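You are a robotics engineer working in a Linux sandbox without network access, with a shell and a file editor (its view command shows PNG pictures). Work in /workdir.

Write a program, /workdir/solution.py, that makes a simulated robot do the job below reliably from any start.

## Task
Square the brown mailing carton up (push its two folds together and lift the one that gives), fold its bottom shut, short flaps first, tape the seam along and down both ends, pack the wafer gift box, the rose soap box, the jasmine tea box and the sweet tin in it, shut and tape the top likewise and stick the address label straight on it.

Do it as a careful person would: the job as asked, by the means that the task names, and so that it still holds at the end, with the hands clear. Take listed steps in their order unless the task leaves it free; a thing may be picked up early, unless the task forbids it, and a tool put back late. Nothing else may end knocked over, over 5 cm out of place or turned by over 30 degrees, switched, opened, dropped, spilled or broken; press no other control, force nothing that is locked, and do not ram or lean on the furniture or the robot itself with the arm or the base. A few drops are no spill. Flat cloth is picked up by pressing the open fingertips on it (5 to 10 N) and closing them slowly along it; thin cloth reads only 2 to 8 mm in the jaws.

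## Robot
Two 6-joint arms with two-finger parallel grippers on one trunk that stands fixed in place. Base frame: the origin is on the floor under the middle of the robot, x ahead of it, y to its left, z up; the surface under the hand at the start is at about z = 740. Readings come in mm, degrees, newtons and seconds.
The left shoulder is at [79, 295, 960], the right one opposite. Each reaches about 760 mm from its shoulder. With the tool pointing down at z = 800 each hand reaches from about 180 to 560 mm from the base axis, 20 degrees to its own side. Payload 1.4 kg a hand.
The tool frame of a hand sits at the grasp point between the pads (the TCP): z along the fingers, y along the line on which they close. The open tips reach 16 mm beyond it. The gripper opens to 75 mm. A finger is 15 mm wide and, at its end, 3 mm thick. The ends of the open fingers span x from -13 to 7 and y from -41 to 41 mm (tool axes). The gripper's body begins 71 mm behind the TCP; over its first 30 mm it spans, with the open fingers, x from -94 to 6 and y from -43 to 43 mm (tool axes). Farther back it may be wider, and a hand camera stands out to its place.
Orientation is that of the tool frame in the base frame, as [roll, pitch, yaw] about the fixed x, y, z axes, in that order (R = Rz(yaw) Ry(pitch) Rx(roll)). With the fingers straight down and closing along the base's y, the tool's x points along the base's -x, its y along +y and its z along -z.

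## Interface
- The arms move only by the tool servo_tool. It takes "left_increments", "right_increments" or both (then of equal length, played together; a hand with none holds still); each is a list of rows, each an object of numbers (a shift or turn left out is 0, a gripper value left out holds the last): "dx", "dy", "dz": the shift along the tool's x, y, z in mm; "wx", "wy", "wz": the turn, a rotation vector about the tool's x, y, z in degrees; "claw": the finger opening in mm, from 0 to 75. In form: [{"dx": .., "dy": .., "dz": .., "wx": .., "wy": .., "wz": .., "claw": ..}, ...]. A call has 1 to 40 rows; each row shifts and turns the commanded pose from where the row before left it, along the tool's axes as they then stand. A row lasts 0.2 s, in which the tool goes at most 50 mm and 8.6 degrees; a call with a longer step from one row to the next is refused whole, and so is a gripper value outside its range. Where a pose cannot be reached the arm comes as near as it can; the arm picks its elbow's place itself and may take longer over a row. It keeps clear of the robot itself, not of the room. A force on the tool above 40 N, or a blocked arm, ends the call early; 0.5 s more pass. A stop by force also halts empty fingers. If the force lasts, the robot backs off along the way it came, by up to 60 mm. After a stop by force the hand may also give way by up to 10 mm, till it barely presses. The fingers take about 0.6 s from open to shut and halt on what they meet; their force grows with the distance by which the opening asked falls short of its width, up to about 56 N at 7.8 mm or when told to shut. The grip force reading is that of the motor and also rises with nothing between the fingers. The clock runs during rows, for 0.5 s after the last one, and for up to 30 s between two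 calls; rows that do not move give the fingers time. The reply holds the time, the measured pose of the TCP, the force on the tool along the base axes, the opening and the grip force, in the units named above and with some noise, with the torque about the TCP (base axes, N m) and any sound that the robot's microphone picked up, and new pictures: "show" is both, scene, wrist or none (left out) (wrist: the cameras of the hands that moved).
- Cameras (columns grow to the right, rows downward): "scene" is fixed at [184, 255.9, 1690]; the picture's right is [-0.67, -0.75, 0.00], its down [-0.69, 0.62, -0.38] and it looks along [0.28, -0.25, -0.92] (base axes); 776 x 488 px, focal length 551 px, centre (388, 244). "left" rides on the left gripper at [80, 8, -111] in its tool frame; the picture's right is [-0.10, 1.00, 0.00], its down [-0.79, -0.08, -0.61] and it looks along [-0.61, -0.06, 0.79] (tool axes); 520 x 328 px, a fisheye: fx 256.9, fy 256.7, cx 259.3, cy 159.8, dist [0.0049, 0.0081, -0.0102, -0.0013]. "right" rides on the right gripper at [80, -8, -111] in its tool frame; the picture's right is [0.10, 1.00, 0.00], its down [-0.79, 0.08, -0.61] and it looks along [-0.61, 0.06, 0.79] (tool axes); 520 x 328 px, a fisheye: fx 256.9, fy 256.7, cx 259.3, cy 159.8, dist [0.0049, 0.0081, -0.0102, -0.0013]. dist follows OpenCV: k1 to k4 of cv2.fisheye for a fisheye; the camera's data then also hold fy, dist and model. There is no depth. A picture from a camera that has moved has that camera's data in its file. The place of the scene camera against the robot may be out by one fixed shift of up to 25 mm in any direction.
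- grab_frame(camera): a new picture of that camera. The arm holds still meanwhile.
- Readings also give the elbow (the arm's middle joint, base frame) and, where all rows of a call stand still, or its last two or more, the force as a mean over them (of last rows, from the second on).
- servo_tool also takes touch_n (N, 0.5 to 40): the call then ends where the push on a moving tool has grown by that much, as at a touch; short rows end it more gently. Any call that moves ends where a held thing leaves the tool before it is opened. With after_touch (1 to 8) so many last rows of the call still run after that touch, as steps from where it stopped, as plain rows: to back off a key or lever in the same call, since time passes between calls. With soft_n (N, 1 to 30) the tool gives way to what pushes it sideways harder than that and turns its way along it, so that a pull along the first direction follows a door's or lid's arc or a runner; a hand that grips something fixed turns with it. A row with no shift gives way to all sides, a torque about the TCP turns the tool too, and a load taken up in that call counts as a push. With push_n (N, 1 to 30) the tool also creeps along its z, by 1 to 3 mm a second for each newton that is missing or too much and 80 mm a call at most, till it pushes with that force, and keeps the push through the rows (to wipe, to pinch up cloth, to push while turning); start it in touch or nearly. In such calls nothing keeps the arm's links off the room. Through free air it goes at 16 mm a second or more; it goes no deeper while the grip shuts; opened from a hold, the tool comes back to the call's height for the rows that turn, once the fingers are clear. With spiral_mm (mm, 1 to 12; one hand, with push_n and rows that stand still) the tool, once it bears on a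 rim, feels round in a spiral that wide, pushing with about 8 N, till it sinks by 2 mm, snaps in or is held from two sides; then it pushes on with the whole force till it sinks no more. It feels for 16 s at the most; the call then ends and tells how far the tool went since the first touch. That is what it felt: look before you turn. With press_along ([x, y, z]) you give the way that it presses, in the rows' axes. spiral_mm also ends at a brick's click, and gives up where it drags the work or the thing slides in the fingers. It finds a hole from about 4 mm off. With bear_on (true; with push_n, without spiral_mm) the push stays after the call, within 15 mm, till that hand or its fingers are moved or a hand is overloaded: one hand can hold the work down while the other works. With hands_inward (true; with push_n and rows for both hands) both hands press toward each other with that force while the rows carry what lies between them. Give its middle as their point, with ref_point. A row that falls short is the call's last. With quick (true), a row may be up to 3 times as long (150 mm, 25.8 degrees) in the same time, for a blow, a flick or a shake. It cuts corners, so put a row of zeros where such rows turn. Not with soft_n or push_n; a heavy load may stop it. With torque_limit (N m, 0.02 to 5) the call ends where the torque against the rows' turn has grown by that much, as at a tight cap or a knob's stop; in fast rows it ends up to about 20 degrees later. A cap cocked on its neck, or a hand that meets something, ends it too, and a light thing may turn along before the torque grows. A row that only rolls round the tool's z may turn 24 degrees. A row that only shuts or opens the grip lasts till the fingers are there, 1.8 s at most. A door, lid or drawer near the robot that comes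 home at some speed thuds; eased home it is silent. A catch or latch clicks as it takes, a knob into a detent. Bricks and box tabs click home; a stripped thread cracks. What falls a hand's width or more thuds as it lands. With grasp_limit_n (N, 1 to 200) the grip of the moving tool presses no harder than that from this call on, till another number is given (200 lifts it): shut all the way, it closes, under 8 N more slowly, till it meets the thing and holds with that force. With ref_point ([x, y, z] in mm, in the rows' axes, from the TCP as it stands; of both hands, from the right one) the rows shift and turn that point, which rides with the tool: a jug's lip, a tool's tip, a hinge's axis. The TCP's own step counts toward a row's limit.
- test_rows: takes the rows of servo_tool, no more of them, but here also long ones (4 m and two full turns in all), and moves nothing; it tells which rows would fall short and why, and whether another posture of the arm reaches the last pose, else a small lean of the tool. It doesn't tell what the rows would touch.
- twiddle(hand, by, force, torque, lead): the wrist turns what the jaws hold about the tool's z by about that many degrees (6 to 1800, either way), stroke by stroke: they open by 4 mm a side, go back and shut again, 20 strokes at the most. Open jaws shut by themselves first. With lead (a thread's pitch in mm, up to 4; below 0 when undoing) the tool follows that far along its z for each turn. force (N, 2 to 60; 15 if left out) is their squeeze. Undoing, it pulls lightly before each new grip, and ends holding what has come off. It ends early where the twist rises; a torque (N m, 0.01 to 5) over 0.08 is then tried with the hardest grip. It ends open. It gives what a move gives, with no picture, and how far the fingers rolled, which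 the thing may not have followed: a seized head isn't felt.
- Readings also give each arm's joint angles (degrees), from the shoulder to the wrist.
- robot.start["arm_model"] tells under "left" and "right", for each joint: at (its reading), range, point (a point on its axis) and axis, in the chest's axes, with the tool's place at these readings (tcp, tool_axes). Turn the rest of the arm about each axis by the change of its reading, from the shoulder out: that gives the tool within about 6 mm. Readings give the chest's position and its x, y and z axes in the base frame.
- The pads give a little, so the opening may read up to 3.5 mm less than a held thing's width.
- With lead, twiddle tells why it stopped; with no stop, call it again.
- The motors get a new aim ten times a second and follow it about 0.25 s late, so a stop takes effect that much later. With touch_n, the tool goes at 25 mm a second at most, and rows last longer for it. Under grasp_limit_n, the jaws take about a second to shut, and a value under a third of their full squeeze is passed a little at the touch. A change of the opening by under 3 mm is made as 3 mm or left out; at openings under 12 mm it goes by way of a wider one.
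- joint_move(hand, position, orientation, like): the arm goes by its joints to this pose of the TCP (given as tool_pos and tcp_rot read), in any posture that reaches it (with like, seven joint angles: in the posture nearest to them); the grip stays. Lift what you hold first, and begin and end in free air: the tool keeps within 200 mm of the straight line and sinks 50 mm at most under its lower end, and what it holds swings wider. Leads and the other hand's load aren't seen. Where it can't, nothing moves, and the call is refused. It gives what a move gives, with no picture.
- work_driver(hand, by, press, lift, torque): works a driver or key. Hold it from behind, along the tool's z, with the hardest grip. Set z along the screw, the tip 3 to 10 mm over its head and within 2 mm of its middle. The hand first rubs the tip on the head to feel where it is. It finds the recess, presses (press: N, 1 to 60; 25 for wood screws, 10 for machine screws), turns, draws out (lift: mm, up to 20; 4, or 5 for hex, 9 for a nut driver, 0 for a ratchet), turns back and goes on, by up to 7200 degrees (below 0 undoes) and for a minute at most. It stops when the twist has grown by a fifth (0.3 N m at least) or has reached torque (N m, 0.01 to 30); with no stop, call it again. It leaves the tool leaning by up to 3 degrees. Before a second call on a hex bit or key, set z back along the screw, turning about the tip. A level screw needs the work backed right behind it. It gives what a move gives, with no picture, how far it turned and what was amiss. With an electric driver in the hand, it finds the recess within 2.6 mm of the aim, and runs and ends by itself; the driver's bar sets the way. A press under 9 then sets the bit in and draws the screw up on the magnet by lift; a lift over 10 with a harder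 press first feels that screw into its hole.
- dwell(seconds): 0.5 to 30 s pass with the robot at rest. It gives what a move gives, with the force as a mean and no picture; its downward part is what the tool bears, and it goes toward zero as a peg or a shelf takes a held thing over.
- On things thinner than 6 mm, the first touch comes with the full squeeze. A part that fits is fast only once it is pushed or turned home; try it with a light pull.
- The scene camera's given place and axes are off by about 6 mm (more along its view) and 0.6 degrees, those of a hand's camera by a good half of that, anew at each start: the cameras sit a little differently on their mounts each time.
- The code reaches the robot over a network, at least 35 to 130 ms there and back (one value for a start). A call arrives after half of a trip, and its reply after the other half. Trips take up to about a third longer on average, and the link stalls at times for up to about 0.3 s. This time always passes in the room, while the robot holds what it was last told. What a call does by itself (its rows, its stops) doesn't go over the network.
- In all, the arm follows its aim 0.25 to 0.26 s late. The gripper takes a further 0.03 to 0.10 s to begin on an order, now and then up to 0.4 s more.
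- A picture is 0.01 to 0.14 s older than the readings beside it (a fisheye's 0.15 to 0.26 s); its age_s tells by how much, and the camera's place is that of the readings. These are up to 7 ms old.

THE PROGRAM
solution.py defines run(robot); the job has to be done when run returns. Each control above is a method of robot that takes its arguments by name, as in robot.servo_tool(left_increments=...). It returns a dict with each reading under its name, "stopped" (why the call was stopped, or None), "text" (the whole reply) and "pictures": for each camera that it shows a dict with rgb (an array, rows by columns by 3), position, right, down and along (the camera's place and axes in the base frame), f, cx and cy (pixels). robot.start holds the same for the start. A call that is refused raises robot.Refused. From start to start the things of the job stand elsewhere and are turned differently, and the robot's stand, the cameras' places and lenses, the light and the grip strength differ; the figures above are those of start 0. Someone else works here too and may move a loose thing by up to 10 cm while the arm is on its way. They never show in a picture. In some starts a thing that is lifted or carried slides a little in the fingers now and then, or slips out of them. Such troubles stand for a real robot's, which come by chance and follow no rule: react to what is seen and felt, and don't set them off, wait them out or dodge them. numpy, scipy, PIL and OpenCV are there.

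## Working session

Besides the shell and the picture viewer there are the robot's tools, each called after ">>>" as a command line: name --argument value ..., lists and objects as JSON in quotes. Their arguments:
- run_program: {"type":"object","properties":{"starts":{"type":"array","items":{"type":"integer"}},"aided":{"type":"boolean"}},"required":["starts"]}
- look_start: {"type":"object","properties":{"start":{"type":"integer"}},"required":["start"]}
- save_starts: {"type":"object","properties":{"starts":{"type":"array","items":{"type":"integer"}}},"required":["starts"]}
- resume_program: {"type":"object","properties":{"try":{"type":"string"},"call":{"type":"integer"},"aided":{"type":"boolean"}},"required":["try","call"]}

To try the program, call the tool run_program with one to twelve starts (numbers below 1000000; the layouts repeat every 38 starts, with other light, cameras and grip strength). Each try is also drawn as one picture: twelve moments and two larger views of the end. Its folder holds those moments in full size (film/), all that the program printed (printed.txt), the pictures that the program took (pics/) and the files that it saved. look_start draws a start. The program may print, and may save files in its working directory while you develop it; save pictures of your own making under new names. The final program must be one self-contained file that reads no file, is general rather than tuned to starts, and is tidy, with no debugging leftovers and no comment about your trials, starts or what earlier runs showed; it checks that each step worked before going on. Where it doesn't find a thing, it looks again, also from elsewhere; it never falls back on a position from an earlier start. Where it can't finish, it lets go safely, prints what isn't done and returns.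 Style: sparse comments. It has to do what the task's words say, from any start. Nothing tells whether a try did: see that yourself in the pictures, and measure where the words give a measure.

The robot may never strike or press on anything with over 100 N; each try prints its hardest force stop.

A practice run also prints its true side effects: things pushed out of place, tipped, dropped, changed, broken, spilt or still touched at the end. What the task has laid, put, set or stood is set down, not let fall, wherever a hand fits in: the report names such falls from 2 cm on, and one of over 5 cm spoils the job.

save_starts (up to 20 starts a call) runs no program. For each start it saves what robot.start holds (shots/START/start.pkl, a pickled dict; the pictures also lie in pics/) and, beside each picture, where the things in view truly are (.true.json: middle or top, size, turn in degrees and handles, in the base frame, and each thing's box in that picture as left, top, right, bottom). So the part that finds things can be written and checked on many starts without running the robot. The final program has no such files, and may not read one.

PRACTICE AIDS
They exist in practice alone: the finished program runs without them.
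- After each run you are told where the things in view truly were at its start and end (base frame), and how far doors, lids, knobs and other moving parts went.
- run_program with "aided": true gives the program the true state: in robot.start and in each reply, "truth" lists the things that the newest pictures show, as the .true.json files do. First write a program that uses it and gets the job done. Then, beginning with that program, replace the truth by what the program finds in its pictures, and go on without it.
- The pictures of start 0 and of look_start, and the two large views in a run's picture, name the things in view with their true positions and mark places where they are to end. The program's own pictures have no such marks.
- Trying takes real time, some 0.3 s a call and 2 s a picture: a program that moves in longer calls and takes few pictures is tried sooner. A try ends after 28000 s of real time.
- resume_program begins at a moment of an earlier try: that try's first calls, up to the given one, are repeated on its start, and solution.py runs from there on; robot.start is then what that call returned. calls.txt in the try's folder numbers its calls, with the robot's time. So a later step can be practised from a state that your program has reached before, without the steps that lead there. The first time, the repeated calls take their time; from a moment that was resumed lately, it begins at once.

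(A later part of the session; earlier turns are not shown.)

```bash
cd /workdir && cat src/base.py src/cam.py src/room.py src/arms.py
```

```text
"""Makes up a mailing carton, packs it, tapes it and labels it."""
from itertools import product

import cv2
import numpy as np
from scipy import ndimage
from scipy.optimize import least_squares
from scipy.sparse.csgraph import dijkstra
from scipy.spatial.transform import Rotation

LEFT, RIGHT = HANDS = ("left", "right")
OTHER = {LEFT: RIGHT, RIGHT: LEFT}
SIDE = {LEFT: 1.0, RIGHT: -1.0}
UP = np.array([0.0, 0.0, 1.0])
DOWN = np.diag([-1.0, 1.0, -1.0])
TABLE = 740.0


class Trouble(Exception):
    """A step did not work out."""


class Slipped(Trouble):
    """The held thing left the fingers."""


# ---------------------------------------------------------------- geometry

def vec(*a):
    return np.array(a, float)


def norm(v):
    return np.linalg.norm(v, axis=-1)


def unit(v):
    v = np.asarray(v, float)
    return v / np.maximum(norm(v), 1e-12)[..., None]


def cos(deg):
    return np.cos(np.radians(deg))


def sin(deg):
    return np.sin(np.radians(deg))


def atan(y, x):
    return np.degrees(np.arctan2(y, x))


def wrap(a, period=360.0):
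    return (a + period / 2) % period - period / 2


def spin(axis, deg):
    i, j = (axis + 1) % 3, (axis + 2) % 3
    R = np.zeros(np.shape(deg) + (3, 3))
    R[..., axis, axis] = 1
    R[..., i, i] = R[..., j, j] = cos(deg)
    R[..., j, i] = sin(deg)
    R[..., i, j] = -R[..., j, i]
    return R


def rx(deg):
    return spin(0, deg)


def ry(deg):
    return spin(1, deg)


def rz(deg):
    return spin(2, deg)


def turned(w):
    return Rotation.from_rotvec(np.radians(w)).as_matrix()


def rotvec(R):
    return np.degrees(Rotation.from_matrix(R).as_rotvec())


def pose(p=(0, 0, 0), R=np.eye(3)):
    T = np.zeros(np.broadcast_shapes(np.shape(p)[:-1], R.shape[:-2]) + (4, 4))
    T[..., :3, :3], T[..., :3, 3], T[..., 3, 3] = R, p, 1
    return T


def inv(T):
    return np.linalg.inv(T)


def apply(T, p):
    return np.asarray(p, float) @ T[:3, :3].T + T[:3, 3]


def shifted(T, d):
    return pose(d) @ T


def raised(T, height):
    return shifted(T, UP * height)


def about(p, R):
    return pose(p, R) @ pose(-np.asarray(p, float))


def heading(T):
    return atan(T[1, 0], T[0, 0])


def placed(x, y, yaw):
    return pose((x, y, TABLE), rz(yaw))


def blend(A, B, s):
    s = np.asarray(s, float)[..., None]
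    return pose(A[:3, 3] * (1 - s) + B[:3, 3] * s, A[:3, :3] @ turned(rotvec(A[:3, :3].T @ B[:3, :3]) * s))


def apart(A, B):
    return norm(A[:3, 3] - B[:3, 3]), norm(rotvec(A[:3, :3].T @ B[:3, :3]))


def axes(z, x):
    """Tool axes with the fingers along z and the camera's side as near to x as may be."""
    z = unit(z)
    x = unit(np.asarray(x, float) - z * np.dot(x, z))
    return np.column_stack([x, np.cross(z, x), z])


def down(yaw=0.0, lean=0.0, roll=0.0):
    """Fingers down, the camera behind them as seen along yaw; the tips lean ahead and roll to the left."""
    return rz(yaw) @ ry(-lean) @ rx(roll) @ DOWN


def tips(p, R):
    """The tool pose that has the middle between the fingertips at p."""
    return pose(p, R) @ pose((2, 0, -16))


# ---------------------------------------------------------------- arm model

UPPER, FORE, WRIST = 264.0, float(np.hypot(245, 60)), 74.0
FORE_BEND = atan(60, 245)
TOOL = vec(44, 0, 166.3)
Q_LOW = vec(-147, -87, 22, -87, 3, -117)
Q_HIGH = vec(147, 117, 174, 87, 177, 117)
STIFFNESS = vec(80, 80, 80, 10, 10, 10) * 1000 * np.pi / 180


def chain(hand, q):
    """Tool pose, and the place and axis of each joint."""
    q1, q2, q3, q4, q5, q6 = np.moveaxis(np.asarray(q, float), -1, 0)
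    R1 = rz(q1)
    base = vec(60, 300 * SIDE[hand], 960) + 0 * R1[..., 0]
    shoulder = base + 20 * R1[..., 0]
    elbow = shoulder + UPPER * (R1 @ ry(q2))[..., 2]
    wrist = elbow + FORE * (R1 @ ry(q2 + q3 - FORE_BEND))[..., 2]
    R4 = R1 @ ry(q2 + q3 + q4 - 180)
    cross = wrist - WRIST * R4[..., 2]
    R = R4 @ rx(90 - q5) @ rz(-q6) @ DOWN
    places = np.stack([base, shoulder, elbow, wrist, cross, cross], -2)
    turns = np.stack([R1[..., 2], R1[..., 1], R1[..., 1], R1[..., 1], -R4[..., 0], R[..., 2]], -2)
    return pose(cross + R @ TOOL, R), places, turns


def solve(hand, T):
    """Joint angles for poses, and by how many degrees they stay inside their ranges."""
    T = np.asarray(T)
    R = T[..., :3, :3]
    x, y, z = np.moveaxis(T[..., :3, 3] - R @ TOOL - vec(60, 300 * SIDE[hand], 960), -1, 0)
    q1 = atan(y, x)
    M = rz(-q1) @ R @ DOWN
    roll = np.degrees(np.arcsin(np.clip(-M[..., 1, 2], -1, 1)))
    pitch = wrap(atan(M[..., 0, 2], M[..., 2, 2]) + 60) - 60
    r, z = np.hypot(x, y) - 20 + WRIST * sin(pitch), z + WRIST * cos(pitch)
    reach = np.hypot(r, z)
    bend = np.degrees(np.arccos(np.clip((reach ** 2 - UPPER ** 2 - FORE ** 2) / (2 * UPPER * FORE), -1, cos(10))))
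    q2 = atan(r, z) - atan(FORE * sin(bend), UPPER + FORE * cos(bend))
    q3 = bend + FORE_BEND
    q = np.stack([q1, q2, q3, pitch + 180 - q2 - q3, 90 - roll, -atan(M[..., 1, 0], M[..., 1, 1])], -1)
    return q, np.minimum(np.minimum(q - Q_LOW, Q_HIGH - q).min(-1), (UPPER + FORE - 3 - reach) * 0.7)


def wind_up(hand, q, force, at):
    """How far the soft joints must be led for the tool to exert a force at one of its points."""
    T, places, turns = chain(hand, q)
    point = T[..., :3, 3] + T[..., :3, :3] @ np.asarray(at, float)
    return (turns * np.cross(point[..., None, :] - places, np.asarray(force, float))).sum(-1) / STIFFNESS


def pressing(hand, T, force, at=(-2, 0, 14)):
    q = solve(hand, T)[0]
    return chain(hand, q + wind_up(hand, q, force, at))[0]


def read_pose(reply, hand):
    R = Rotation.from_euler("xyz", reply[hand + "_tcp_rot"], degrees=True).as_matrix()
    return pose(reply[hand + "_tool_pos"], R)


# ---------------------------------------------------------------- pictures

# Hue and its tolerance in degrees, range of saturation, range of brightness.
COLOURS = {"card": (31, 11, 0.27, 0.85, 0.1, 2), "tape": (29, 11, 0.58, 2, 0.12, 2),
           "table": (115, 38, 0.12, 0.5, 0.12, 2), "red": (5, 11, 0.42, 2, 0.15, 2),
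           "yellow": (54, 11, 0.45, 2, 0.15, 2), "pink": (-20, 30, 0.09, 0.5, 0.2, 2),
           "teal": (170, 22, 0.2, 2, 0.1, 2), "white": (0, 999, -1, 0.16, 0.55, 2),
           "paper": (0, 999, -1, 0.19, 0.55, 2), "grey": (0, 999, -1, 0.17, -1, 0.5),
           "dark": (0, 999, -1, 2, -1, 0.33), "black": (0, 999, -1, 2, -1, 0.25)}


class View:
    """A picture with its camera; T takes camera axes (right, down, along) to the base frame."""

    def __init__(self, pic, gain=1.0):
        self.rgb = np.float32(pic["rgb"] * (gain / 255))
        u, _, vt = np.linalg.svd(np.column_stack([pic["right"], pic["down"], pic["along"]]))
        self.T = self.given = pose(pic["position"], u @ vt)
        self.f = vec(pic["f"], pic.get("fy", pic["f"]))
        self.c = vec(pic["cx"], pic["cy"])
        self.k = np.array(pic["dist"], float) if pic.get("model") == "fisheye" else None
        self.h, self.w = self.rgb.shape[:2]
        self.hsv = cv2.cvtColor(cv2.GaussianBlur(self.rgb, (0, 0), 0.7), cv2.COLOR_RGB2HSV)
        self.clear = np.ones((self.h, self.w), np.float32)
        if self.k is not None:
            self.clear[norm(np.indices((self.w, self.h)).T - self.c) > 272] = 0
        self.maps = {}

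    def bent(self, t):
        k, t2 = self.k, t * t
        return t * (1 + t2 * (k[0] + t2 * (k[1] + t2 * (k[2] + t2 * k[3]))))

    def pixels(self, c):
        if self.k is None:
            return c[..., :2] / np.maximum(c[..., 2:], 1e-3) * self.f + self.c
        r = np.maximum(np.hypot(c[..., 0], c[..., 1]), 1e-9)
        t = np.arctan2(r, c[..., 2])
        d = self.bent(np.minimum(t, 1.3)) + np.maximum(t - 1.3, 0)
        return c[..., :2] * (d / r)[..., None] * self.f + self.c

    def project(self, p):
        return self.pixels(apply(inv(self.T), p))

    def rays(self, px):
        n = (np.asarray(px, float) - self.c) / self.f
        if self.k is None:
            return unit(np.concatenate([n, np.ones(n.shape[:-1] + (1,))], -1))
        grid = np.linspace(0, 1.35, 400)
        t = np.interp(norm(n), self.bent(grid), grid)[..., None]
        return np.concatenate([unit(n) * np.sin(t), np.cos(t)], -1)

    def likeness(self, colour):
        if colour not in self.maps:
            hue, spread, s_low, s_high, v_low, v_high = COLOURS[colour]
            h, s, v = np.moveaxis(self.hsv, -1, 0)
            inside = [(spread - np.abs(wrap(h - hue))) / 6, (s - s_low) / 0.06, (s_high - s) / 0.06,
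                      (v - v_low) / 0.06, (v_high - v) / 0.06]
            self.maps[colour] = np.float32(np.clip(np.min(inside, 0) + 0.5, 0, 1))
        return self.maps[colour]

    def hide(self, points):
        hull = cv2.convexHull(np.int32(np.clip(self.project(points), -3000, 3000)))
        cv2.fillConvexPoly(self.clear, hull, 0)

    def hide_part(self, part):
        rays = self.rays(np.indices((self.w // 4, self.h // 4)).T * 4 + 1.5) @ self.T[:3, :3].T
        self.clear *= cv2.resize(np.float32(np.isinf(part.hit(self.T[:3, 3], rays))), (self.w, self.h))

    def hide_balls(self, middles, radii):
        for p, r in zip(apply(inv(self.T), middles), radii):
            if p[2] > 0.3 * norm(p):
                at = np.clip(self.pixels(p), -3000, 3000)
                cv2.circle(self.clear, (int(at[0]), int(at[1])), int(self.f[0] * (r + 5) / max(p[2], r)), 0, -1)

    def evidence(self, colour, points):
        """From 1 where the points show the colour to -0.5 where they do not; 0 where they are hidden."""
        px = self.project(points)
        return (1.5 * sample(self.likeness(colour), px) - 0.5) * sample(self.clear, px)


def sample(image, px):
    flat = np.float32(np.clip(px, -9, 3000)).reshape(-1, 2)
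    padded = np.resize(flat, (len(flat) // 512 + 1, 512, 2))
    values = cv2.remap(image, padded, None, cv2.INTER_LINEAR).reshape((-1,) + image.shape[2:])
    return values[:len(flat)].reshape(px.shape[:-1] + image.shape[2:])


class Prism:
    """A convex part of a thing: an outline in its own x-y plane, drawn out along z."""

    def __init__(self, outline, low, high, colour, rings=(0, 1), uprights=True, only=None):
        outline, n = np.array(outline, float), len(outline)
        ring = [np.c_[outline, np.full(n, z)] for z in (low, high)]
        sides = unit(np.cross(np.roll(ring[0], -1, 0) - ring[0], UP))
        self.colour, self.corners = colour, np.vstack(ring)
        self.normals = np.vstack([sides, -UP, UP])
        self.offsets = np.r_[(sides * ring[0]).sum(1), -low, high]
        edges = [(ring[k][i], ring[k][(i + 1) % n], (i, n + k)) for k in rings for i in only or range(n)]
        edges += [(ring[0][i], ring[1][i], ((i - 1) % n, i)) for i in range(n * uprights)]
        points = [(a + (b - a) * (i + 0.5) / count, unit(b - a), faces) for a, b, faces in edges
                  for count in [int(norm(b - a) / 8 + 0.3)] for i in range(count)]
        self.points, self.tangents, self.faces = (np.array([p[k] for p in points]) for k in range(3))

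    def hit(self, origin, rays):
        """How far the rays, in the part's own axes, go before they enter it."""
        rate, room = rays @ self.normals.T, self.offsets - self.normals @ origin
        t = room / np.where(np.abs(rate) < 1e-9, 1e-9, rate)
        enter, leave = np.where(rate < 0, t, 0).max(-1), np.where(rate >= 0, t, 1e9).min(-1)
        return np.where(enter < leave, enter, np.inf)


def slab(low, high, colour, **edges):
    (a, b, c), (x, y, z) = low, high
    return Prism([(a, b), (x, b), (x, y), (a, y)], c, z, colour, **edges)


def drum(middle, radius, low, high, colour, **edges):
    turn = np.linspace(0, 360, int(radius * 0.6) + 3, endpoint=False)
    return Prism(np.c_[cos(turn), sin(turn)] * radius + middle[:2], low, high, colour, **edges)


def visible_edges(view, parts, poses, others=()):
    """Points on the edges that the view shows: part, point and tangent in its axes, ray, way out, on the outline."""
    to_camera, found = inv(view.T) @ poses, []
    for i, (part, T) in enumerate(zip(parts, to_camera)):
        if len(part.points):
            front = (part.normals @ inv(T)[:3, 3] > part.offsets)[part.faces].sum(1)
            sharp = part.normals[part.faces].prod(1).sum(1) < 0.5
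            k = (front == 1) | (front == 2) & sharp
            p = apply(T, part.points[k])
            out = unit(np.cross(part.tangents[k] @ T[:3, :3].T, p))
            out *= np.where(out @ apply(T, part.corners.mean(0)) > 0, -1, 1)[:, None]
            found.append((np.full(k.sum(), i), part.points[k], part.tangents[k], p, out, front[k] == 1))
    index, points, tangents, p, out, outline = map(np.concatenate, zip(*found))
    beside, keep = unit(unit(p) + out * 1.5 / view.f[0]), p[:, 2] > 0.3 * norm(p)
    colours = np.array([part.colour for part in parts])[index]
    for i, (part, T) in enumerate([*zip(parts, poses), *others]):
        C = inv(T) @ view.T
        depth = np.where(index == i, np.inf, part.hit(C[:3, 3], beside @ C[:3, :3].T))
        keep &= depth > norm(p) + 8
        outline &= np.isinf(depth) | (colours != part.colour)
    return [a[keep] for a in (index, points, tangents, unit(p), out, outline, colours)]


def find_edges(view, parts, poses, reach, others=()):
    """Looks for the model's edges within reach pixels: by colour from afar, by contrast from near."""
    index, points, tangents, rays, out, outline, colours = visible_edges(view, parts, poses, others)
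    step = 0.5 if reach < 4 else 1.0
    s = np.arange(-reach - 3, reach + 3.01, step)
    px = view.pixels(rays[:, None] + out[:, None] * s[:, None] / view.f[0])
    like = np.zeros(px.shape[:2])
    for colour in set(colours):
        like[colours == colour] = sample(view.likeness(colour), px[colours == colour])
    k = int(3 / step)
    clear = ndimage.minimum_filter1d(sample(view.clear, px), 2 * k + 1)[:, k:-k] > 0.9
    s, rows = s[k:-k], np.arange(len(px))
    if reach < 4:
        rgb = sum(sample(view.rgb, view.pixels(rays[:, None] + (out[:, None] * np.r_[s[0] - 1, s[0] - 0.5, s, s[-1] + 0.5, s[-1] + 1][:, None]
                                                                + np.cross(rays, out)[:, None] * a) / view.f[0])) for a in (-1.5, 0, 1.5)) / 3
        change = rgb[:, 4:] - rgb[:, :-4]
        strength = norm(change - 0.6 * change.mean(-1, keepdims=True)) / (rgb.mean((1, 2))[:, None] + 0.1) * 8
        score = strength * clear * (like[:, 1:1 - 2 * k] > 0.3) * (1 - 0.5 * (s / reach) ** 2)
    else:
        smooth = ndimage.uniform_filter1d(like, 3)
        strength = smooth[:, 1:-5] - smooth[:, 5:-1]
        score = strength * clear * outline[:, None] * (1 - 0.35 * np.abs(s / reach))
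    peak = np.clip(score.argmax(1), 1, len(s) - 2)
    peak = np.clip(peak - 1 + np.stack([strength[rows, peak + d] for d in (-1, 0, 1)]).argmax(0), 1, len(s) - 2)
    a, b, c = (strength[rows, peak + d] for d in (-1, 0, 1))
    offset = s[peak] + step * np.clip((a - c) / np.minimum(2 * (a - 2 * b + c), -1e-6), -1, 1)
    good = (score.max(1) > 0.45) & (b >= np.maximum(a, c))
    seen = unit(rays + out * offset[:, None] / view.f[0])
    expected = int((clear[:, len(s) // 2] & (outline | good)).sum())
    return (index[good], points[good], tangents[good], seen[good] * view.f[0]), expected


def edge_errors(edges, to_camera):
    index, points, tangents, seen = edges
    T = to_camera[index]
    p = np.einsum("nij,nj->ni", T[:, :3, :3], points) + T[:, :3, 3]
    return (unit(np.cross(np.einsum("nij,nj->ni", T[:, :3, :3], tangents), p)) * seen).sum(1)


def softened(errors, scale):
    return np.sign(errors) * np.sqrt(np.log1p((errors / scale) ** 2))


def fit(views, parts, place, start, leeway, reaches=(14, 8, 5, 3, 2), cameras=None, others=()):
    """Varies the numbers that place the parts, and perhaps the cameras, till the edges lie on those in the pictures.
    Gives the numbers, the count of edge points that agree, and their share of those that should show."""
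    start, leeway = vec(*start), vec(*leeway)
    u = np.zeros(len(start))
    cameras = cameras or (lambda x: [v.T for v in views])

    def errors(u):
        x = start + u * leeway
        poses = place(x)
        return np.concatenate([edge_errors(e, inv(T) @ poses) for e, T in zip(edges, cameras(x))])

    for reach in reaches:
        poses = place(start + u * leeway)
        edges, expected = zip(*[find_edges(v, parts, poses, reach, others) for v in views])
        u = least_squares(lambda u: np.r_[softened(errors(u), 0.2 + reach / 4), 2 * u], u, max_nfev=4).x
        for v, T in zip(views, cameras(start + u * leeway)):
            v.T = T
    agree = int((np.abs(errors(u)) < max(1.3, reaches[-1] / 2)).sum())
    fit.last = edges, errors(u)
    return start + u * leeway, agree, agree / max(sum(expected), 1)


# ---------------------------------------------------------------- clearance

def block(T, low, high):
    low, high = vec(*low), vec(*high)
    return T @ pose((low + high) / 2), np.abs(high - low) / 2


def block_gap(solid, points):
    d = np.abs(apply(inv(solid[0]), points)) - solid[1]
    return norm(np.maximum(d, 0)) + np.minimum(d.max(-1), 0)


def hand_balls(hand, opening):
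    h, c = opening / 2, 8 * SIDE[hand]
    half = vec((-2, h + 2, 11, 5), (-5, h + 2, 0, 7), (-2, h + 4, -15, 8), (-22, h + 3, -15, 8), (-5, h + 7, -35, 11),
               (-42, h + 5, -36, 11), (-8, h + 9, -56, 15), (-75, h + 6, -58, 16), (-18, 22, -80, 23), (-72, 22, -80, 23))
    middle = vec((-44, 0, -120, 32), (-44, 0, -175, 36), (20, c, -128, 9), (55, c, -128, 9), (88, c, -123, 19))
    return np.vstack([half, half * vec(1, -1, 1, 1), middle])


def arm_balls(hand, q, on_tool):
    """Middles and radii of balls that cover an arm and what rides on its tool."""
    T, places, turns = chain(hand, q)
    shoulder, elbow, wrist, cross = (places[..., i, :] for i in (1, 2, 3, 4))
    knee = elbow + 55 * np.cross(unit(wrist - elbow), turns[..., 2, :])
    ahead = -turns[..., 4, :]
    links = [(cross + 65 * ahead, 36), (wrist + 45 * ahead, 38), (wrist, 42), (elbow, 55)]
    links += [(wrist + (knee - wrist) * s, 38) for s in (0.2, 0.4, 0.6, 0.8)]
    links += [(shoulder + (elbow - shoulder) * s, 52) for s in (0.25, 0.5, 0.75)]
    tool = np.einsum("...ij,nj->...ni", T[..., :3, :3], on_tool[:, :3]) + T[..., None, :3, 3]
    return (np.concatenate([tool, np.stack([p for p, _ in links], -2)], -2),
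            np.concatenate([on_tool[:, 3], [r for _, r in links]]))


class Room:
    """What the arms must keep clear of."""

    def __init__(self):
        self.solids = {"table": [block(pose(), (100, -1200, 500), (1500, 1200, TABLE))],
                       "robot": [block(pose(), (-300, -395, 700), (178, 395, 895)),
                                 block(pose(), (-300, -170, 700), (0, 170, 1800))]}

    def gap(self, points, radii, skip=()):
        least = np.full(points.shape[:-2], 1e3)
        for name, solids in self.solids.items():
            if name not in skip:
                for solid in solids:
                    least = np.minimum(least, (block_gap(solid, points) - radii).min(-1))
        return least


def balls_gap(a, b):
    d = norm(a[0][..., :, None, :] - b[0][..., None, :, :]) - a[1][:, None] - b[1]
    return d.min((-1, -2))


def find_route(start, goal, gap, margin):
    """Joint waypoints from start to goal that keep the margin as well as the two ends allow."""
    scale = vec(7, 7, 6, 4.5, 3.5, 2.5)
    ends = np.array([start, goal])
    given = gap(ends) - 2

    def free(q):
        needed = (given + 0.12 * norm((q[:, None] - ends) * scale)).min(1)
        return gap(q) >= np.minimum(needed, margin)

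    def linked(a, b):
        return free(np.linspace(a, b, int(norm((a - b) * scale) / 14) + 3)).all()

    if linked(start, goal):
        return [start, goal]
    rng = np.random.default_rng(0)
    for spread in (22, 35, 55):
        along = np.clip(rng.uniform(-0.3, 1.3, (500, 1)), 0, 1)
        q = start + (goal - start) * along + rng.normal(size=(500, 6)) * rng.uniform(0.15, 1, (500, 1)) * spread
        q = np.clip(q, Q_LOW + 4, Q_HIGH - 4)
        nodes = np.vstack([ends, q[free(q)][:200]])
        cost = norm((nodes[:, None] - nodes) * scale) + 15
        checked = set()
        for _ in range(500):
            length, before = dijkstra(cost, indices=0, return_predecessors=True)
            if not np.isfinite(length[1]):
                break
            way = [1]
            while way[0]:
                way.insert(0, before[way[0]])
            for i, j in zip(way, way[1:]):
                if (i, j) not in checked and not linked(nodes[i], nodes[j]):
                    cost[i, j] = cost[j, i] = 0
                    break
                checked.add((i, j))
            else:
                return list(nodes[way])
    return None


# ---------------------------------------------------------------- moving

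class Arms:
    """Turns poses into servo rows, and keeps track of what each hand was told and holds."""

    def __init__(self, robot, room):
        self.robot, self.room, self.reading = robot, room, robot.start
        self.flaws = dict.fromkeys(HANDS, (pose(), np.zeros(6)))
        self.aim = {h: self.at(h) for h in HANDS}
        self.sent = {h: read_pose(self.reading, h) for h in HANDS}
        self.load = dict.fromkeys(HANDS)

    def zero_errors(self, hand, q):
        return self.flaws[hand][1] + wind_up(hand, q, -0.9 * UP, (-40, 0, -120))

    def truly(self, hand, motors):
        return self.flaws[hand][0] @ chain(hand, motors + self.zero_errors(hand, motors))[0]

    def motors(self, hand, T):
        """The motor angles that truly give these poses, and the degrees that they have to spare."""
        q, spare = solve(hand, inv(self.flaws[hand][0]) @ T)
        q = q - self.zero_errors(hand, q)
        return q, np.minimum(spare, np.minimum(q - Q_LOW, Q_HIGH - q).min(-1))

    def at(self, hand, reading=None):
        return self.truly(hand, solve(hand, read_pose(reading or self.reading, hand))[0])

    def opening(self, hand):
        return self.reading[hand + "_opening"]

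    def force(self, hand):
        return vec(*(self.reading.get(hand + "_mean force") or self.reading[hand + "_contact_force"]))

    def balls(self, hand, q=None, opening=None, held=None):
        on_tool = hand_balls(hand, self.opening(hand) if opening is None else opening)
        held = held or self.load[hand]
        if held:
            on_tool = np.vstack([on_tool, held["balls"]])
        return arm_balls(hand, solve(hand, self.at(hand))[0] if q is None else q, on_tool)

    def ease(self, hand, poses, skip=(), opening=None, held=None, other=True):
        """How comfortably a hand can take these poses: spare degrees, or half the spare millimetres."""
        poses = np.reshape(poses, (-1, 4, 4))
        spare = self.motors(hand, poses)[1]
        if spare.min() < -15:
            return spare.min() - 50
        balls = self.balls(hand, solve(hand, poses)[0], opening, held)
        gap = self.room.gap(*balls, skip).min()
        if other:
            gap = min(gap, balls_gap(balls, self.balls(OTHER[hand])).min() - 10)
        return min(spare.min(), gap / 2)

    def ease_both(self, paths, skip=(), opening=None):
        between = balls_gap(*(self.balls(h, solve(h, paths[h])[0], opening) for h in HANDS)).min()
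        return min((between - 10) / 2, *(self.ease(h, paths[h], skip, opening, other=False) for h in HANDS))

    def command(self, hand, T):
        q = self.motors(hand, T)[0]
        if self.load[hand]:
            q = q + wind_up(hand, q, UP * self.load[hand]["weight"], self.load[hand]["middle"])
        return chain(hand, np.clip(q, Q_LOW, Q_HIGH))[0]

    def move(self, paths, speed=200, claw=None, rest=0, turn=40, **options):
        """Leads the hands together through their waypoints, at speed mm and turn degrees a second."""
        paths = {h: np.reshape(p, (-1, 4, 4)) for h, p in paths.items()}
        track = {h: [self.sent[h]] for h in paths}
        for k in range(max(map(len, paths.values()))):
            goal = {h: self.command(h, p[min(k, len(p) - 1)]) for h, p in paths.items()}
            steps = [np.divide(apart(track[h][-1], goal[h]), (speed * 0.2, turn * 0.2)) for h in paths]
            n = max(1, int(np.ceil(np.max(steps))))
            for h in paths:
                track[h] += list(blend(track[h][-1], goal[h], np.arange(1, n + 1) / n))
        for h in paths:
            track[h] += track[h][-1:] * rest
            self.aim[h] = paths[h][-1]
        claw = claw if isinstance(claw, dict) else dict.fromkeys(paths, claw)
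        for first in range(0, len(track[h]) - 1, 40):
            if not self.send({h: t[first:first + 41] for h, t in track.items()}, claw, options):
                return False
        return True

    def send(self, track, claw, options):
        rows = {}
        for h, poses in track.items():
            steps = inv(np.array(poses[:-1])) @ np.array(poses[1:])
            values = np.hstack([steps[:, :3, 3], rotvec(steps[:, :3, :3])]).tolist()
            grip = {} if claw.get(h) is None else {"claw": float(claw[h])}
            rows[h + "_increments"] = [dict(zip(("dx", "dy", "dz", "wx", "wy", "wz"), v), **grip) for v in values]
        self.reading = reply = self.robot.servo_tool(**rows, **options)
        if not reply["stopped"] and "out of reach" not in reply["text"]:
            self.sent.update({h: poses[-1] for h, poses in track.items()})
            return True
        for h in track:
            self.sent[h], self.aim[h] = read_pose(reply, h), self.at(h)
        if "touch_n" in options and "touch" in (reply["stopped"] or ""):
            return False
        for h in HANDS:
            if self.load[h] and self.opening(h) < self.load[h]["width"] / 3:
                self.load[h] = None
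                raise Slipped("something slipped out of the %s hand" % h)
        raise Trouble(reply["stopped"] or "a pose was out of reach")

    def go(self, hand, path, **options):
        return self.move({hand: path}, **options)

    def grip(self, hand, opening, **options):
        self.go(hand, self.aim[hand], claw=opening, **options)
        return self.opening(hand)

    def settle(self, hand, T, within=1.5):
        """Goes to a pose and works off what friction leaves of the way."""
        self.go(hand, T, speed=100, rest=1)
        for _ in range(2):
            miss = T[:3, 3] - self.at(hand)[:3, 3]
            if norm(miss) > within:
                self.go(hand, shifted(self.aim[hand], np.clip(miss, -8, 8)), rest=1)

    def travel(self, hand, T, skip=(), margin=22, claw=None, rest=0):
        """Goes to a pose by a way that keeps clear of everything."""
        start, goal = solve(hand, self.aim[hand])[0], solve(hand, T)[0]
        if self.motors(hand, T)[1] < -4:
            raise Trouble("the %s hand cannot reach its place" % hand)
        other = self.balls(OTHER[hand])
        opening = max(self.opening(hand), claw or 0)

        def gap(q):
            balls = self.balls(hand, q, opening)
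            return np.minimum(self.room.gap(*balls, skip), balls_gap(balls, other) - 10)

        way = find_route(start, goal, gap, margin) or find_route(start, goal, gap, margin / 3)
        if way is None:
            raise Trouble("there is no clear way for the %s hand" % hand)
        fine = chain(hand, np.vstack([np.linspace(a, b, int(np.abs(a - b).max() * 2) + 2)
                                      for a, b in zip(way, way[1:])]))[0]
        steps = inv(fine[:-1]) @ fine[1:]
        pace = (36, 7) if self.load[hand] else (44, 7.6)
        rows = np.cumsum(np.maximum(norm(steps[:, :3, 3]) / pace[0], norm(rotvec(steps[:, :3, :3])) / pace[1]))
        marks = np.searchsorted(rows, np.linspace(0, rows[-1], int(rows[-1]) + 2)[1:-1])
        self.go(hand, [*fine[marks + 1], T], speed=248, turn=42.5, claw=claw, rest=rest)
        read = read_pose(self.reading, hand)
        if not self.load[hand] and np.any(np.greater(apart(read, self.sent[hand]), (12, 5))):
            self.sent[hand] = read
            self.go(hand, T, rest=rest)


def choose(options, rate, what, enough=6):
    """The first option that rates well enough, or else the best one that will just do."""
    rated = []
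    for option in options:
        rated.append((rate(option), option))
        if rated[-1][0] >= enough:
            break
    score, option = max(rated, key=lambda pair: pair[0], default=(-99, None))
    if score < -4:
        raise Trouble("no room or reach to " + what)
    return option
```

```bash
cd /workdir && cat src/shapes.py src/eyes.py src/bench.py
```

```text
# ---------------------------------------------------------------- the things
# A carton's frame lies on the table under its middle: x away from the robot, y to the left along the seam.

HALF_W, HALF_L, WALL, FLAP, BOARD = 75.0, 105.0, 101.0, 76.5, 3.8
OUT_W, OUT_L = HALF_W + BOARD, HALF_L + BOARD
HALF_TUBE = WALL / 2 + FLAP
RIM = {"bottom": FLAP + WALL, "top": BOARD / 2 + WALL}
ROLLER, ROLL, HANDLE = vec(141, -51, 30), vec(36.5, 7.3, 30), vec(-52, -21, 30)
GOODS = {"wafer gift box": (110, 50, 34, "yellow"), "rose soap box": (80, 52, 30, "pink"),
         "jasmine tea box": (75, 50, 38, "teal"), "sweet tin": (52, 52, 35, "red")}
TOP_ONLY = dict(rings=(1,), uprights=False)
SHELF = slab((-55, -395, 872), (180, 395, 897), "grey")


class Shape:
    """A thing's parts, and how its angles arrange them in its frame."""

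    def __init__(self, parts, arrange=None, angles=(), leeway=(), yaws=(-90, 90), doubt=400, probes=None):
        self.parts, self.angles, self.leeway, self.yaws, self.doubt = parts, vec(*angles), leeway, yaws, doubt
        self.arrange = arrange or (lambda angles: pose(np.zeros((len(parts), 3))))
        corners = [apply(T, part.corners) for part, T in zip(parts, self.arrange(self.angles))]
        self.outline = cv2.convexHull(np.float32(np.vstack(corners)[:, :2]))[:, 0]
        rng = np.random.default_rng(0)
        count = 40 // len(parts) + 1
        inner = [(part.colour, 0.9 * rng.dirichlet(np.full(len(c), 1.5 / len(c)), count) @ c + 0.1 * c.mean(0))
                 for part, c in zip(parts, corners)]
        ways = rz(np.arange(0, 360, 22.5))[:, :, 0]
        reach = [next(r for r in range(0, 400, 4) if cv2.pointPolygonTest(
            self.outline, tuple(map(float, self.outline.mean(0) + r * way[:2])), True) < -12) for way in ways]
        self.probes = probes or inner + [("table", vec(*self.outline.mean(0), 0) + ways * np.c_[reach])]

    def blocks(self, T):
        return [block(T @ P, part.corners.min(0), part.corners.max(0))
                for part, P in zip(self.parts, self.arrange(self.angles))]


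def carton_panels(shear, upper, lower):
    """Poses of the walls (far, left, near, right) and their flaps, about the middle of the upright tube."""
    poses = []
    for i in range(4):
        middle = vec(0, HALF_L, 0) if i % 2 else HALF_W * vec(cos(shear), sin(shear), 0)
        wall = pose(middle * (1 if i < 2 else -1), rz(90 * i + shear * (i % 2))) @ pose((BOARD / 2, 0, 0))
        hinge = UP * (WALL / 2 - BOARD * (i % 2))
        poses += [wall, wall @ pose(hinge, ry(-upper[i])), wall @ pose(-hinge, rx(180) @ ry(-lower))]
    return np.array(poses)


def carton_shape(end, flaps=(0, 0, 0, 0), leeway=(0.01,) * 5, shear=0):
    """The carton with its bottom or its top end up, or lying with its open end toward the robot."""
    parts = []
    for half, short in [(HALF_L, 0), (HALF_W, BOARD)] * 2:
        parts += [slab((-BOARD / 2, -half, short - WALL / 2), (BOARD / 2, half, WALL / 2 - short), "card")]
        parts += [slab((-BOARD / 2, 2 - half, 0), (BOARD / 2, half - 2, FLAP - short / 3), "card")] * 2

    def arrange(a):
        if end in RIM:
            return raised(carton_panels(a[0], a[1:], 90 * (end == "top")), RIM[end] - WALL / 2)
        body = pose((0, HALF_W * sin(a[0]), BOARD + HALF_W * cos(a[0])), ry(-90))
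        return body @ carton_panels(a[0], a[1:], 90 * (end == "tipped"))

    shape = Shape(parts, arrange, (shear, *flaps), leeway)
    shape.rim = RIM.get(end)
    return shape


def good_shape(x, y, z, colour):
    if x == y:
        return Shape([drum((0, 0), x / 2, 0, z, colour)], yaws=(0, 1))
    return Shape([slab((-x / 2, -y / 2, 0), (x / 2, y / 2, z), colour)])


def leaflet_shape():
    sheet, across = pose((-96, 0, 2), ry(28)), range(-200, 201, 25)
    margin = [(0, y, 14) for y in across] + list(product([0], (-203, 203), range(40, 290, 40)))
    table = [(-110, y, 0) for y in across] + list(product((-90, -70, -50), (-228, 228), [0]))
    drawings = list(product([0], (-148, -135, -122, -13, 0, 13, 122, 135, 148), (45, 130, 215)))
    return Shape([slab((0, -210, 0), (1, 210, 297), "paper")], lambda a: sheet[None], doubt=20000,
                 probes=[("paper", apply(sheet, margin)), ("table", vec(*table)), ("card", apply(sheet, drawings))])


SHAPES = {
    "flat carton": Shape([slab((-127, -255, 9), (127, -45, 12.9), "card", **TOP_ONLY),
                          slab((-122, -150, 0), (122, 0, BOARD), "card", **TOP_ONLY),
                          slab((-127, -105, 0), (127, 105, 4.5), "card", **TOP_ONLY)],
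                         lambda a: np.array([pose(), pose((0, 105, 3.5), rx(-2)), pose()]), yaws=(-75, 75)),
    "gun": Shape([drum(ROLL, 36, 56, 58, "red", **TOP_ONLY), slab((-152, -32, 16), (-23, -10, 44), "red"),
                  drum(ROLL, 54, 6.5, 54.5, "tape"), drum(ROLLER, 11.5, 0, 57, "dark")], yaws=(-180, 180)),
    "feeder": Shape([slab((-83.5, -38.5, 75), (31.5, 38.5, 76), "white", **TOP_ONLY),
                     slab((-51, -59, 0), (58, 59, 74.3), "grey")], doubt=3000),
    "leaflet": leaflet_shape(),
    **{name: good_shape(*size) for name, size in GOODS.items()}}


def finger_shape():
    """Straight stretches of the open fingers' outline as the hand's own camera sees it."""
    plates = [Prism(outline, -0.1, 0, "black", uprights=False, only=(0,)) for outline in (
        [(-35.5, 0), (-54.6, -30), (0, -30)], [(64.9, -42), (52.3, -12), (38, -42)], [(48.6, -2), (45.8, 14), (38, -2)])]
    poses = np.array([pose((0, 41.5, 0), rx(90))] + [pose((0, 0, 0), rz(90) @ rx(90))] * 2)
    return plates * 2, np.vstack([poses, np.diag([1, -1, 1, 1]) @ poses])


# ---------------------------------------------------------------- seeing

class Eyes:
    """Finds the things in the pictures, and learns from them how the cameras and the arms are truly set."""

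    def __init__(self, robot, arms):
        self.robot, self.arms = robot, arms
        self.gain = dict.fromkeys(("scene", *HANDS), np.ones(3))
        self.askew = dict.fromkeys(("scene", *HANDS), pose())
        self.places, self.shapes = {}, dict(SHAPES)

    def view(self, camera, reading=None):
        reading = reading or self.arms.reading
        if camera not in reading["pictures"]:
            reading["pictures"][camera] = self.robot.grab_frame(camera=camera)["pictures"][camera]
        view = View(reading["pictures"][camera], self.gain[camera])
        view.camera = camera
        if camera in HANDS:
            view.motors = solve(camera, read_pose(reading, camera))[0]
            view.given = inv(read_pose(reading, camera)) @ view.given
        view.T = self.camera_pose(view)
        view.hide_part(SHELF)
        for hand in HANDS:
            T, half = self.arms.at(hand, reading), reading[hand + "_opening"] / 2
            if hand != camera:
                view.hide_balls(*self.arms.balls(hand, solve(hand, T)[0], 2 * half))
                continue
            finger = [*product((-16, 5), (half, half + 8), (17,)), *product((-90, 0), (half, half + 30), (-45, -72))]
            for corners in (finger, finger * vec(1, -1, 1), list(product((-94, 0), (-47, 0, 47), (-63, -150)))):
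                view.hide(apply(T, corners))
            if self.arms.load[hand]:
                balls = self.arms.load[hand]["balls"]
                view.hide_balls(apply(T, balls[:, :3]), balls[:, 3])
        return view

    def camera_pose(self, view):
        holder = self.arms.truly(view.camera, view.motors) if view.camera in HANDS else pose()
        return holder @ view.given @ self.askew[view.camera]

    def others(self, name):
        return [(part, T @ P) for other, T in self.places.items() if other != name for shape in [self.shapes[other]]
                for part, P in zip(shape.parts, shape.arrange(shape.angles))]

    def refine(self, name, views, guess, reaches=(14, 8, 5, 3, 2)):
        shape = self.shapes[name]

        def frame(x):
            return guess @ pose((x[0], x[1], 0), rz(x[2]))

        x, count, share = fit(views, shape.parts, lambda x: frame(x) @ shape.arrange(x[3:]), (0, 0, 0, *shape.angles),
                              (30, 30, np.ptp(shape.yaws) / 8, *shape.leeway), reaches, others=self.others(name))
        colour = self.colour_score(name, views, frame(x)[None])[0]
        return dict(T=frame(x), angles=x[3:], count=count, colour=colour, share=share * np.clip(min(count / 24, colour / 15), 0, 1))

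    def colour_score(self, name, views, poses, thinning=1):
        return sum(view.evidence(colour, points[::thinning] @ poses[:, :3, :3].transpose(0, 2, 1) + poses[:, None, :3, 3]).sum(1)
                   for view in views for colour, points in self.shapes[name].probes)

    def candidates(self, name, views, near, spread):
        """The poses at which the thing's colours fit the pictures best."""
        shape = self.shapes[name]
        step = max(7, np.ptp(shape.outline, axis=0).min() / 12)
        colour, points = shape.probes[0]
        middle = points.mean(0) * (1, 1, 0)
        grid = np.mgrid[-spread:spread:step, -spread:spread:step, 0:1].reshape(3, -1).T + apply(near, middle)
        grid = grid[(grid[:, 0] > 0) & (grid[:, 0] < 1100)]
        ring = rz(vec(0, 90, 180, 270)) @ vec(1.6 * step, 0, points[:, 2].mean())
        score = sum(view.evidence(colour, grid[:, None] + ring).sum(1) for view in views)
        yaws = np.arange(*shape.yaws, min(12, 3000 / np.ptp(shape.outline, axis=0).max())) + heading(near) * (name == "carton")
        poses = (pose(grid[np.argsort(-score)[:shape.doubt], None], rz(yaws)) @ pose(-middle)).reshape(-1, 4, 4)
        for thinning, keep in ((5, 1500), (1, 400)):
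            poses = poses[np.argsort(-self.colour_score(name, views, poses, thinning))[:keep]]
        picked = []
        for T in poses:
            if len(picked) < 6 and all(np.any(np.greater(apart(T, P), (3 * step, 30))) for P in picked):
                picked.append(T)
        return picked

    def locate(self, name, views, guess=None):
        """Tries the guess first, then its surroundings; with no guess, the whole table."""
        def starts():
            if guess is not None:
                yield guess
            yield from self.candidates(name, views, *((placed(550, 0, 0), 720) if guess is None else (guess, 140)))

        tries = []
        for T in starts():
            tries.append(self.refine(name, views, T))
            if tries[-1]["share"] > 0.7:
                break
        found = max(tries, key=lambda t: t["share"] ** 2 * t["count"])
        print('  ',name,[(t['count'],round(float(t['share']),2),int(t['colour'])) for t in tries])
        if found["share"] < 0.42:
            return None
        self.places[name], self.shapes[name].angles = found["T"], found["angles"]
        return found

    def learn_mounts(self, readings):
        parts, poses = finger_shape()
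        for hand in HANDS:
            views = [View(r["pictures"][hand]) for r in readings]
            given = inv(read_pose(readings[0], hand)) @ views[0].T
            for view in views:
                view.T = given
            x = fit(views, parts, lambda x: poses, (0, 0, 0), (4, 4, 4), cameras=lambda x: [given @ pose(x)] * len(views))[0]
            self.askew[hand] = pose(x)

    def learn_colours(self, views):
        """Balances each camera so that the flat carton has the same brown in all of them."""
        points = apply(self.places["flat carton"], list(product(range(-100, 101, 20), range(-230, 81, 20), [10])))
        for camera in self.gain:
            seen = np.vstack([sample(v.rgb, v.project(points))[v.evidence("card", points) > 0.3]
                              for v in views if v.camera == camera])
            if len(seen) > 10:
                gain = self.gain[camera] * vec(0.72, 0.564, 0.396) / np.median(seen, 0)
                self.gain[camera] = np.clip(gain / gain.mean(), 0.85, 1.15) * np.clip(gain.mean(), 0.8, 1.8)

    def learn_flaws(self, views, reaches):
        """Fits the joints' zero errors, the cameras' errors and the things' places to all the views at once.
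        The tool is known to be read well where it stood at the start."""
        names, askew, places = list(self.places), dict(self.askew), dict(self.places)
        flaws = self.arms.flaws
        home = {h: solve(h, read_pose(self.robot.start, h))[0] for h in HANDS}

        def cameras(x):
            self.askew["scene"] = pose(x[:3], turned(x[3:6]))
            for hand, v in zip(HANDS, x[6:36].reshape(2, 15)):
                self.askew[hand] = pose(askew[hand][:3, 3], turned(v[:3]))
                flaws[hand] = pose((0, 0, 0), turned(v[3:6])), v[9:]
                miss = (self.arms.truly(hand, home[hand]) - chain(hand, home[hand])[0])[:3, 3]
                flaws[hand] = shifted(flaws[hand][0], v[6:9] - miss), v[9:]
            return [self.camera_pose(view) for view in views]

        def place(x):
            for name, v in zip(names, x[36:].reshape(-1, 3)):
                self.places[name] = places[name] @ pose((v[0], v[1], 0), rz(v[2]))
            return np.vstack([self.places[n] @ self.shapes[n].arrange(self.shapes[n].angles) for n in names])

        usual = [0, 0, 0, 0, -0.7, 0, 2, 0, 1, 0, 0.5, 0, 0, 0, 0]
        leeway = [0.5, 0.5, 0.5, 0.5, 1, 0.1, 5, 5, 5, 0.5, 1.3, 1.3, 6, 1.3, 7]
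        x, _, share = fit(views, [p for n in names for p in self.shapes[n].parts], place,
                          [0] * 6 + usual * 2 + [0, 0, 0] * len(names),
                          [20] * 3 + [1] * 3 + leeway * 2 + [60, 60, 10] * len(names), reaches, cameras)
        cameras(x)
        place(x)
        return share

    def table_outline(self, views):
        grid = np.moveaxis(np.mgrid[0:1100:5, -800:800:5, TABLE:TABLE + 1][..., 0], 0, -1)
        votes = sum(view.evidence("table", grid) for view in views)
        patches, _ = ndimage.label(ndimage.binary_opening(votes > 0.5, iterations=3))
        sizes = np.bincount(patches.ravel())
        green = grid[(patches > 0) & (sizes[patches] > 0.1 * sizes[1:].max())]
        covered = apply(self.places["flat carton"], list(product((-110, 110), (-240, 90), [0])))
        return cv2.convexHull(np.float32(np.vstack([green, covered])[:, :2]))[:, 0]


# ---------------------------------------------------------------- finding, picking and placing

def stance(hand, x, y, z, yaw, lean, roll):
    return pose((x, y * SIDE[hand], z), down(yaw * SIDE[hand], lean, roll * SIDE[hand]))


AHEAD, INWARD, OUTWARD = (270, 150, 950, -10, 0, 0), (400, 310, 985, -75, 12, 15), (350, 130, 965, 35, 0, -25)
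PARKED = (290, 420, 985, 0, 0, -20)
ELSEWHERE = (PARKED, (330, 250, 1040, -25, 0, -15), (240, 560, 960, 20, -25, 0), (480, 330, 1020, 0, 10, -15))


def near(A, B, distance, angle):
    return np.all(np.less(apart(A, B), (distance, angle)))


class Bench:
    """Knows where the things on the table are, and moves them about."""

    def __init__(self, robot):
        self.robot, self.room = robot, Room()
        self.arms = Arms(robot, self.room)
        self.eyes = Eyes(robot, self.arms)
        self.table = self.spot = None

    def note(self, name, T, shape=None):
        self.eyes.shapes[name] = shape = shape or self.eyes.shapes[name]
        self.eyes.places[name], self.room.solids[name] = T, shape.blocks(T)

    def forget(self, name):
        del self.eyes.places[name], self.room.solids[name]

    def park(self, *hands):
        for h in hands:
            if not near(self.arms.aim[h], stance(h, *PARKED), 5, 5):
                self.arms.travel(h, stance(h, *PARKED), claw=75)

    def survey(self):
        """Looks over the table from several postures, and learns from that where everything is."""
        readings = []
        for left, right in ((AHEAD, AHEAD), (INWARD, OUTWARD), (OUTWARD, INWARD), (PARKED, PARKED)):
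            self.arms.move({LEFT: stance(LEFT, *left), RIGHT: stance(RIGHT, *right)}, claw=75, rest=2, show="wrist")
            readings.append(self.arms.reading)
        self.take_stock(readings)
        for name, T in list(self.eyes.places.items()):
            self.note(name, T)
        for name in SHAPES.keys() - self.eyes.places.keys() - {"leaflet"}:
            self.look(name)

    def take_stock(self, readings):
        arms, eyes = self.arms, self.eyes
        eyes.learn_mounts(readings)

        def views():
            return [eyes.view("scene", readings[-1])] + [eyes.view(h, r) for r in readings for h in HANDS]

        if not any(eyes.locate("flat carton", [view]) for view in views()):
            raise Trouble("the carton is not to be seen")
        eyes.learn_colours(views())
        eyes.learn_flaws(views(), (32, 24, 16, 10, 6))
        for name in SHAPES:
            eyes.locate(name, views(), eyes.places.get(name))
        eyes.learn_flaws(views(), (8, 5, 3, 2, 2))
        arms.aim = {h: arms.at(h) for h in HANDS}
        self.table = eyes.table_outline(views())

    def glance(self, name, cameras=("scene", *HANDS), guess=None):
        views = [self.eyes.view(camera) for camera in cameras]
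        found = self.eyes.locate(name, views, self.eyes.places.get(name) if guess is None else guess)
        if found:
            self.note(name, found["T"])
        return found

    def look(self, name, cameras=("scene", *HANDS), guess=None):
        """Where a thing is now. If it does not show from here, the free hands look from elsewhere."""
        found = self.glance(name, cameras, guess)
        for place in ELSEWHERE:
            if found:
                break
            for h in HANDS:
                if not self.arms.load[h]:
                    self.arms.travel(h, stance(h, *place), claw=75, rest=1)
            found = self.glance(name, guess=guess) or self.eyes.locate(name, [self.eyes.view(c) for c in ("scene", *HANDS)])
        if not found:
            raise Trouble("the %s is not to be seen" % name)
        self.note(name, found["T"])
        return found["T"]

    def on_table(self, points):
        return min(cv2.pointPolygonTest(self.table, (float(x), float(y)), True) for x, y, _ in points)

    def elbow_room(self, points, *skip):
        return self.room.gap(points + 30 * UP, 0, ("table", "robot", *skip))

    def room_for(self, name, T):
        """How far a thing put here would be from the table's edge, from the other things and from the work spot."""
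        corners = self.eyes.shapes[name].outline
        outline = np.linspace(corners, np.roll(corners, 1, 0), 6, endpoint=False).reshape(-1, 2)
        points = apply(T, np.c_[outline, np.zeros(len(outline))])
        return min(self.on_table(points), self.elbow_room(points, name), norm(points - self.spot[:3, 3]).min() - 125)

    def pick(self, name, plan, width, force, load):
        """plan gives the hand and its grip, in the thing's frame, for the thing's place."""
        arms = self.arms
        for _ in range(5):
            T = self.eyes.places[name]
            hand, grip = plan(T)
            self.park(*[h for h in [OTHER[hand]] if name != "gun"])
            arms.travel(hand, raised(T @ grip, 75), claw=75, rest=1)
            seen = self.look(name, ("scene", hand))
            if not near(seen, T, 20, 12):
                continue
            arms.go(hand, raised(seen @ grip, 42), claw=min(width + 34, 75), speed=100)
            arms.settle(hand, seen @ grip, 2.5)
            if near(arms.at(hand), seen @ grip, 7, 6) and abs(arms.grip(hand, 0, grasp_limit_n=force) - width) < 6:
                arms.load[hand] = dict(load(grip), name=name, grip=grip, width=width, taken=seen)
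                self.forget(name)
                arms.go(hand, raised(seen @ grip, 60), speed=100)
                return hand, grip
            arms.grip(hand, 75)
            arms.go(hand, raised(seen @ grip, 75), speed=100)
        raise Trouble("the %s cannot be gripped" % name)

    def put(self, hand, T):
        arms = self.arms
        load = arms.load[hand]
        goal = T @ load["grip"]
        arms.travel(hand, raised(goal, 60))
        arms.settle(hand, raised(goal, 8), 4)
        arms.load[hand] = None
        arms.go(hand, raised(arms.aim[hand], -9), speed=50, rest=1)
        arms.grip(hand, min(load["width"] + 34, 75))
        self.note(load["name"], T)
        arms.go(hand, raised(goal, 75), speed=150)
```

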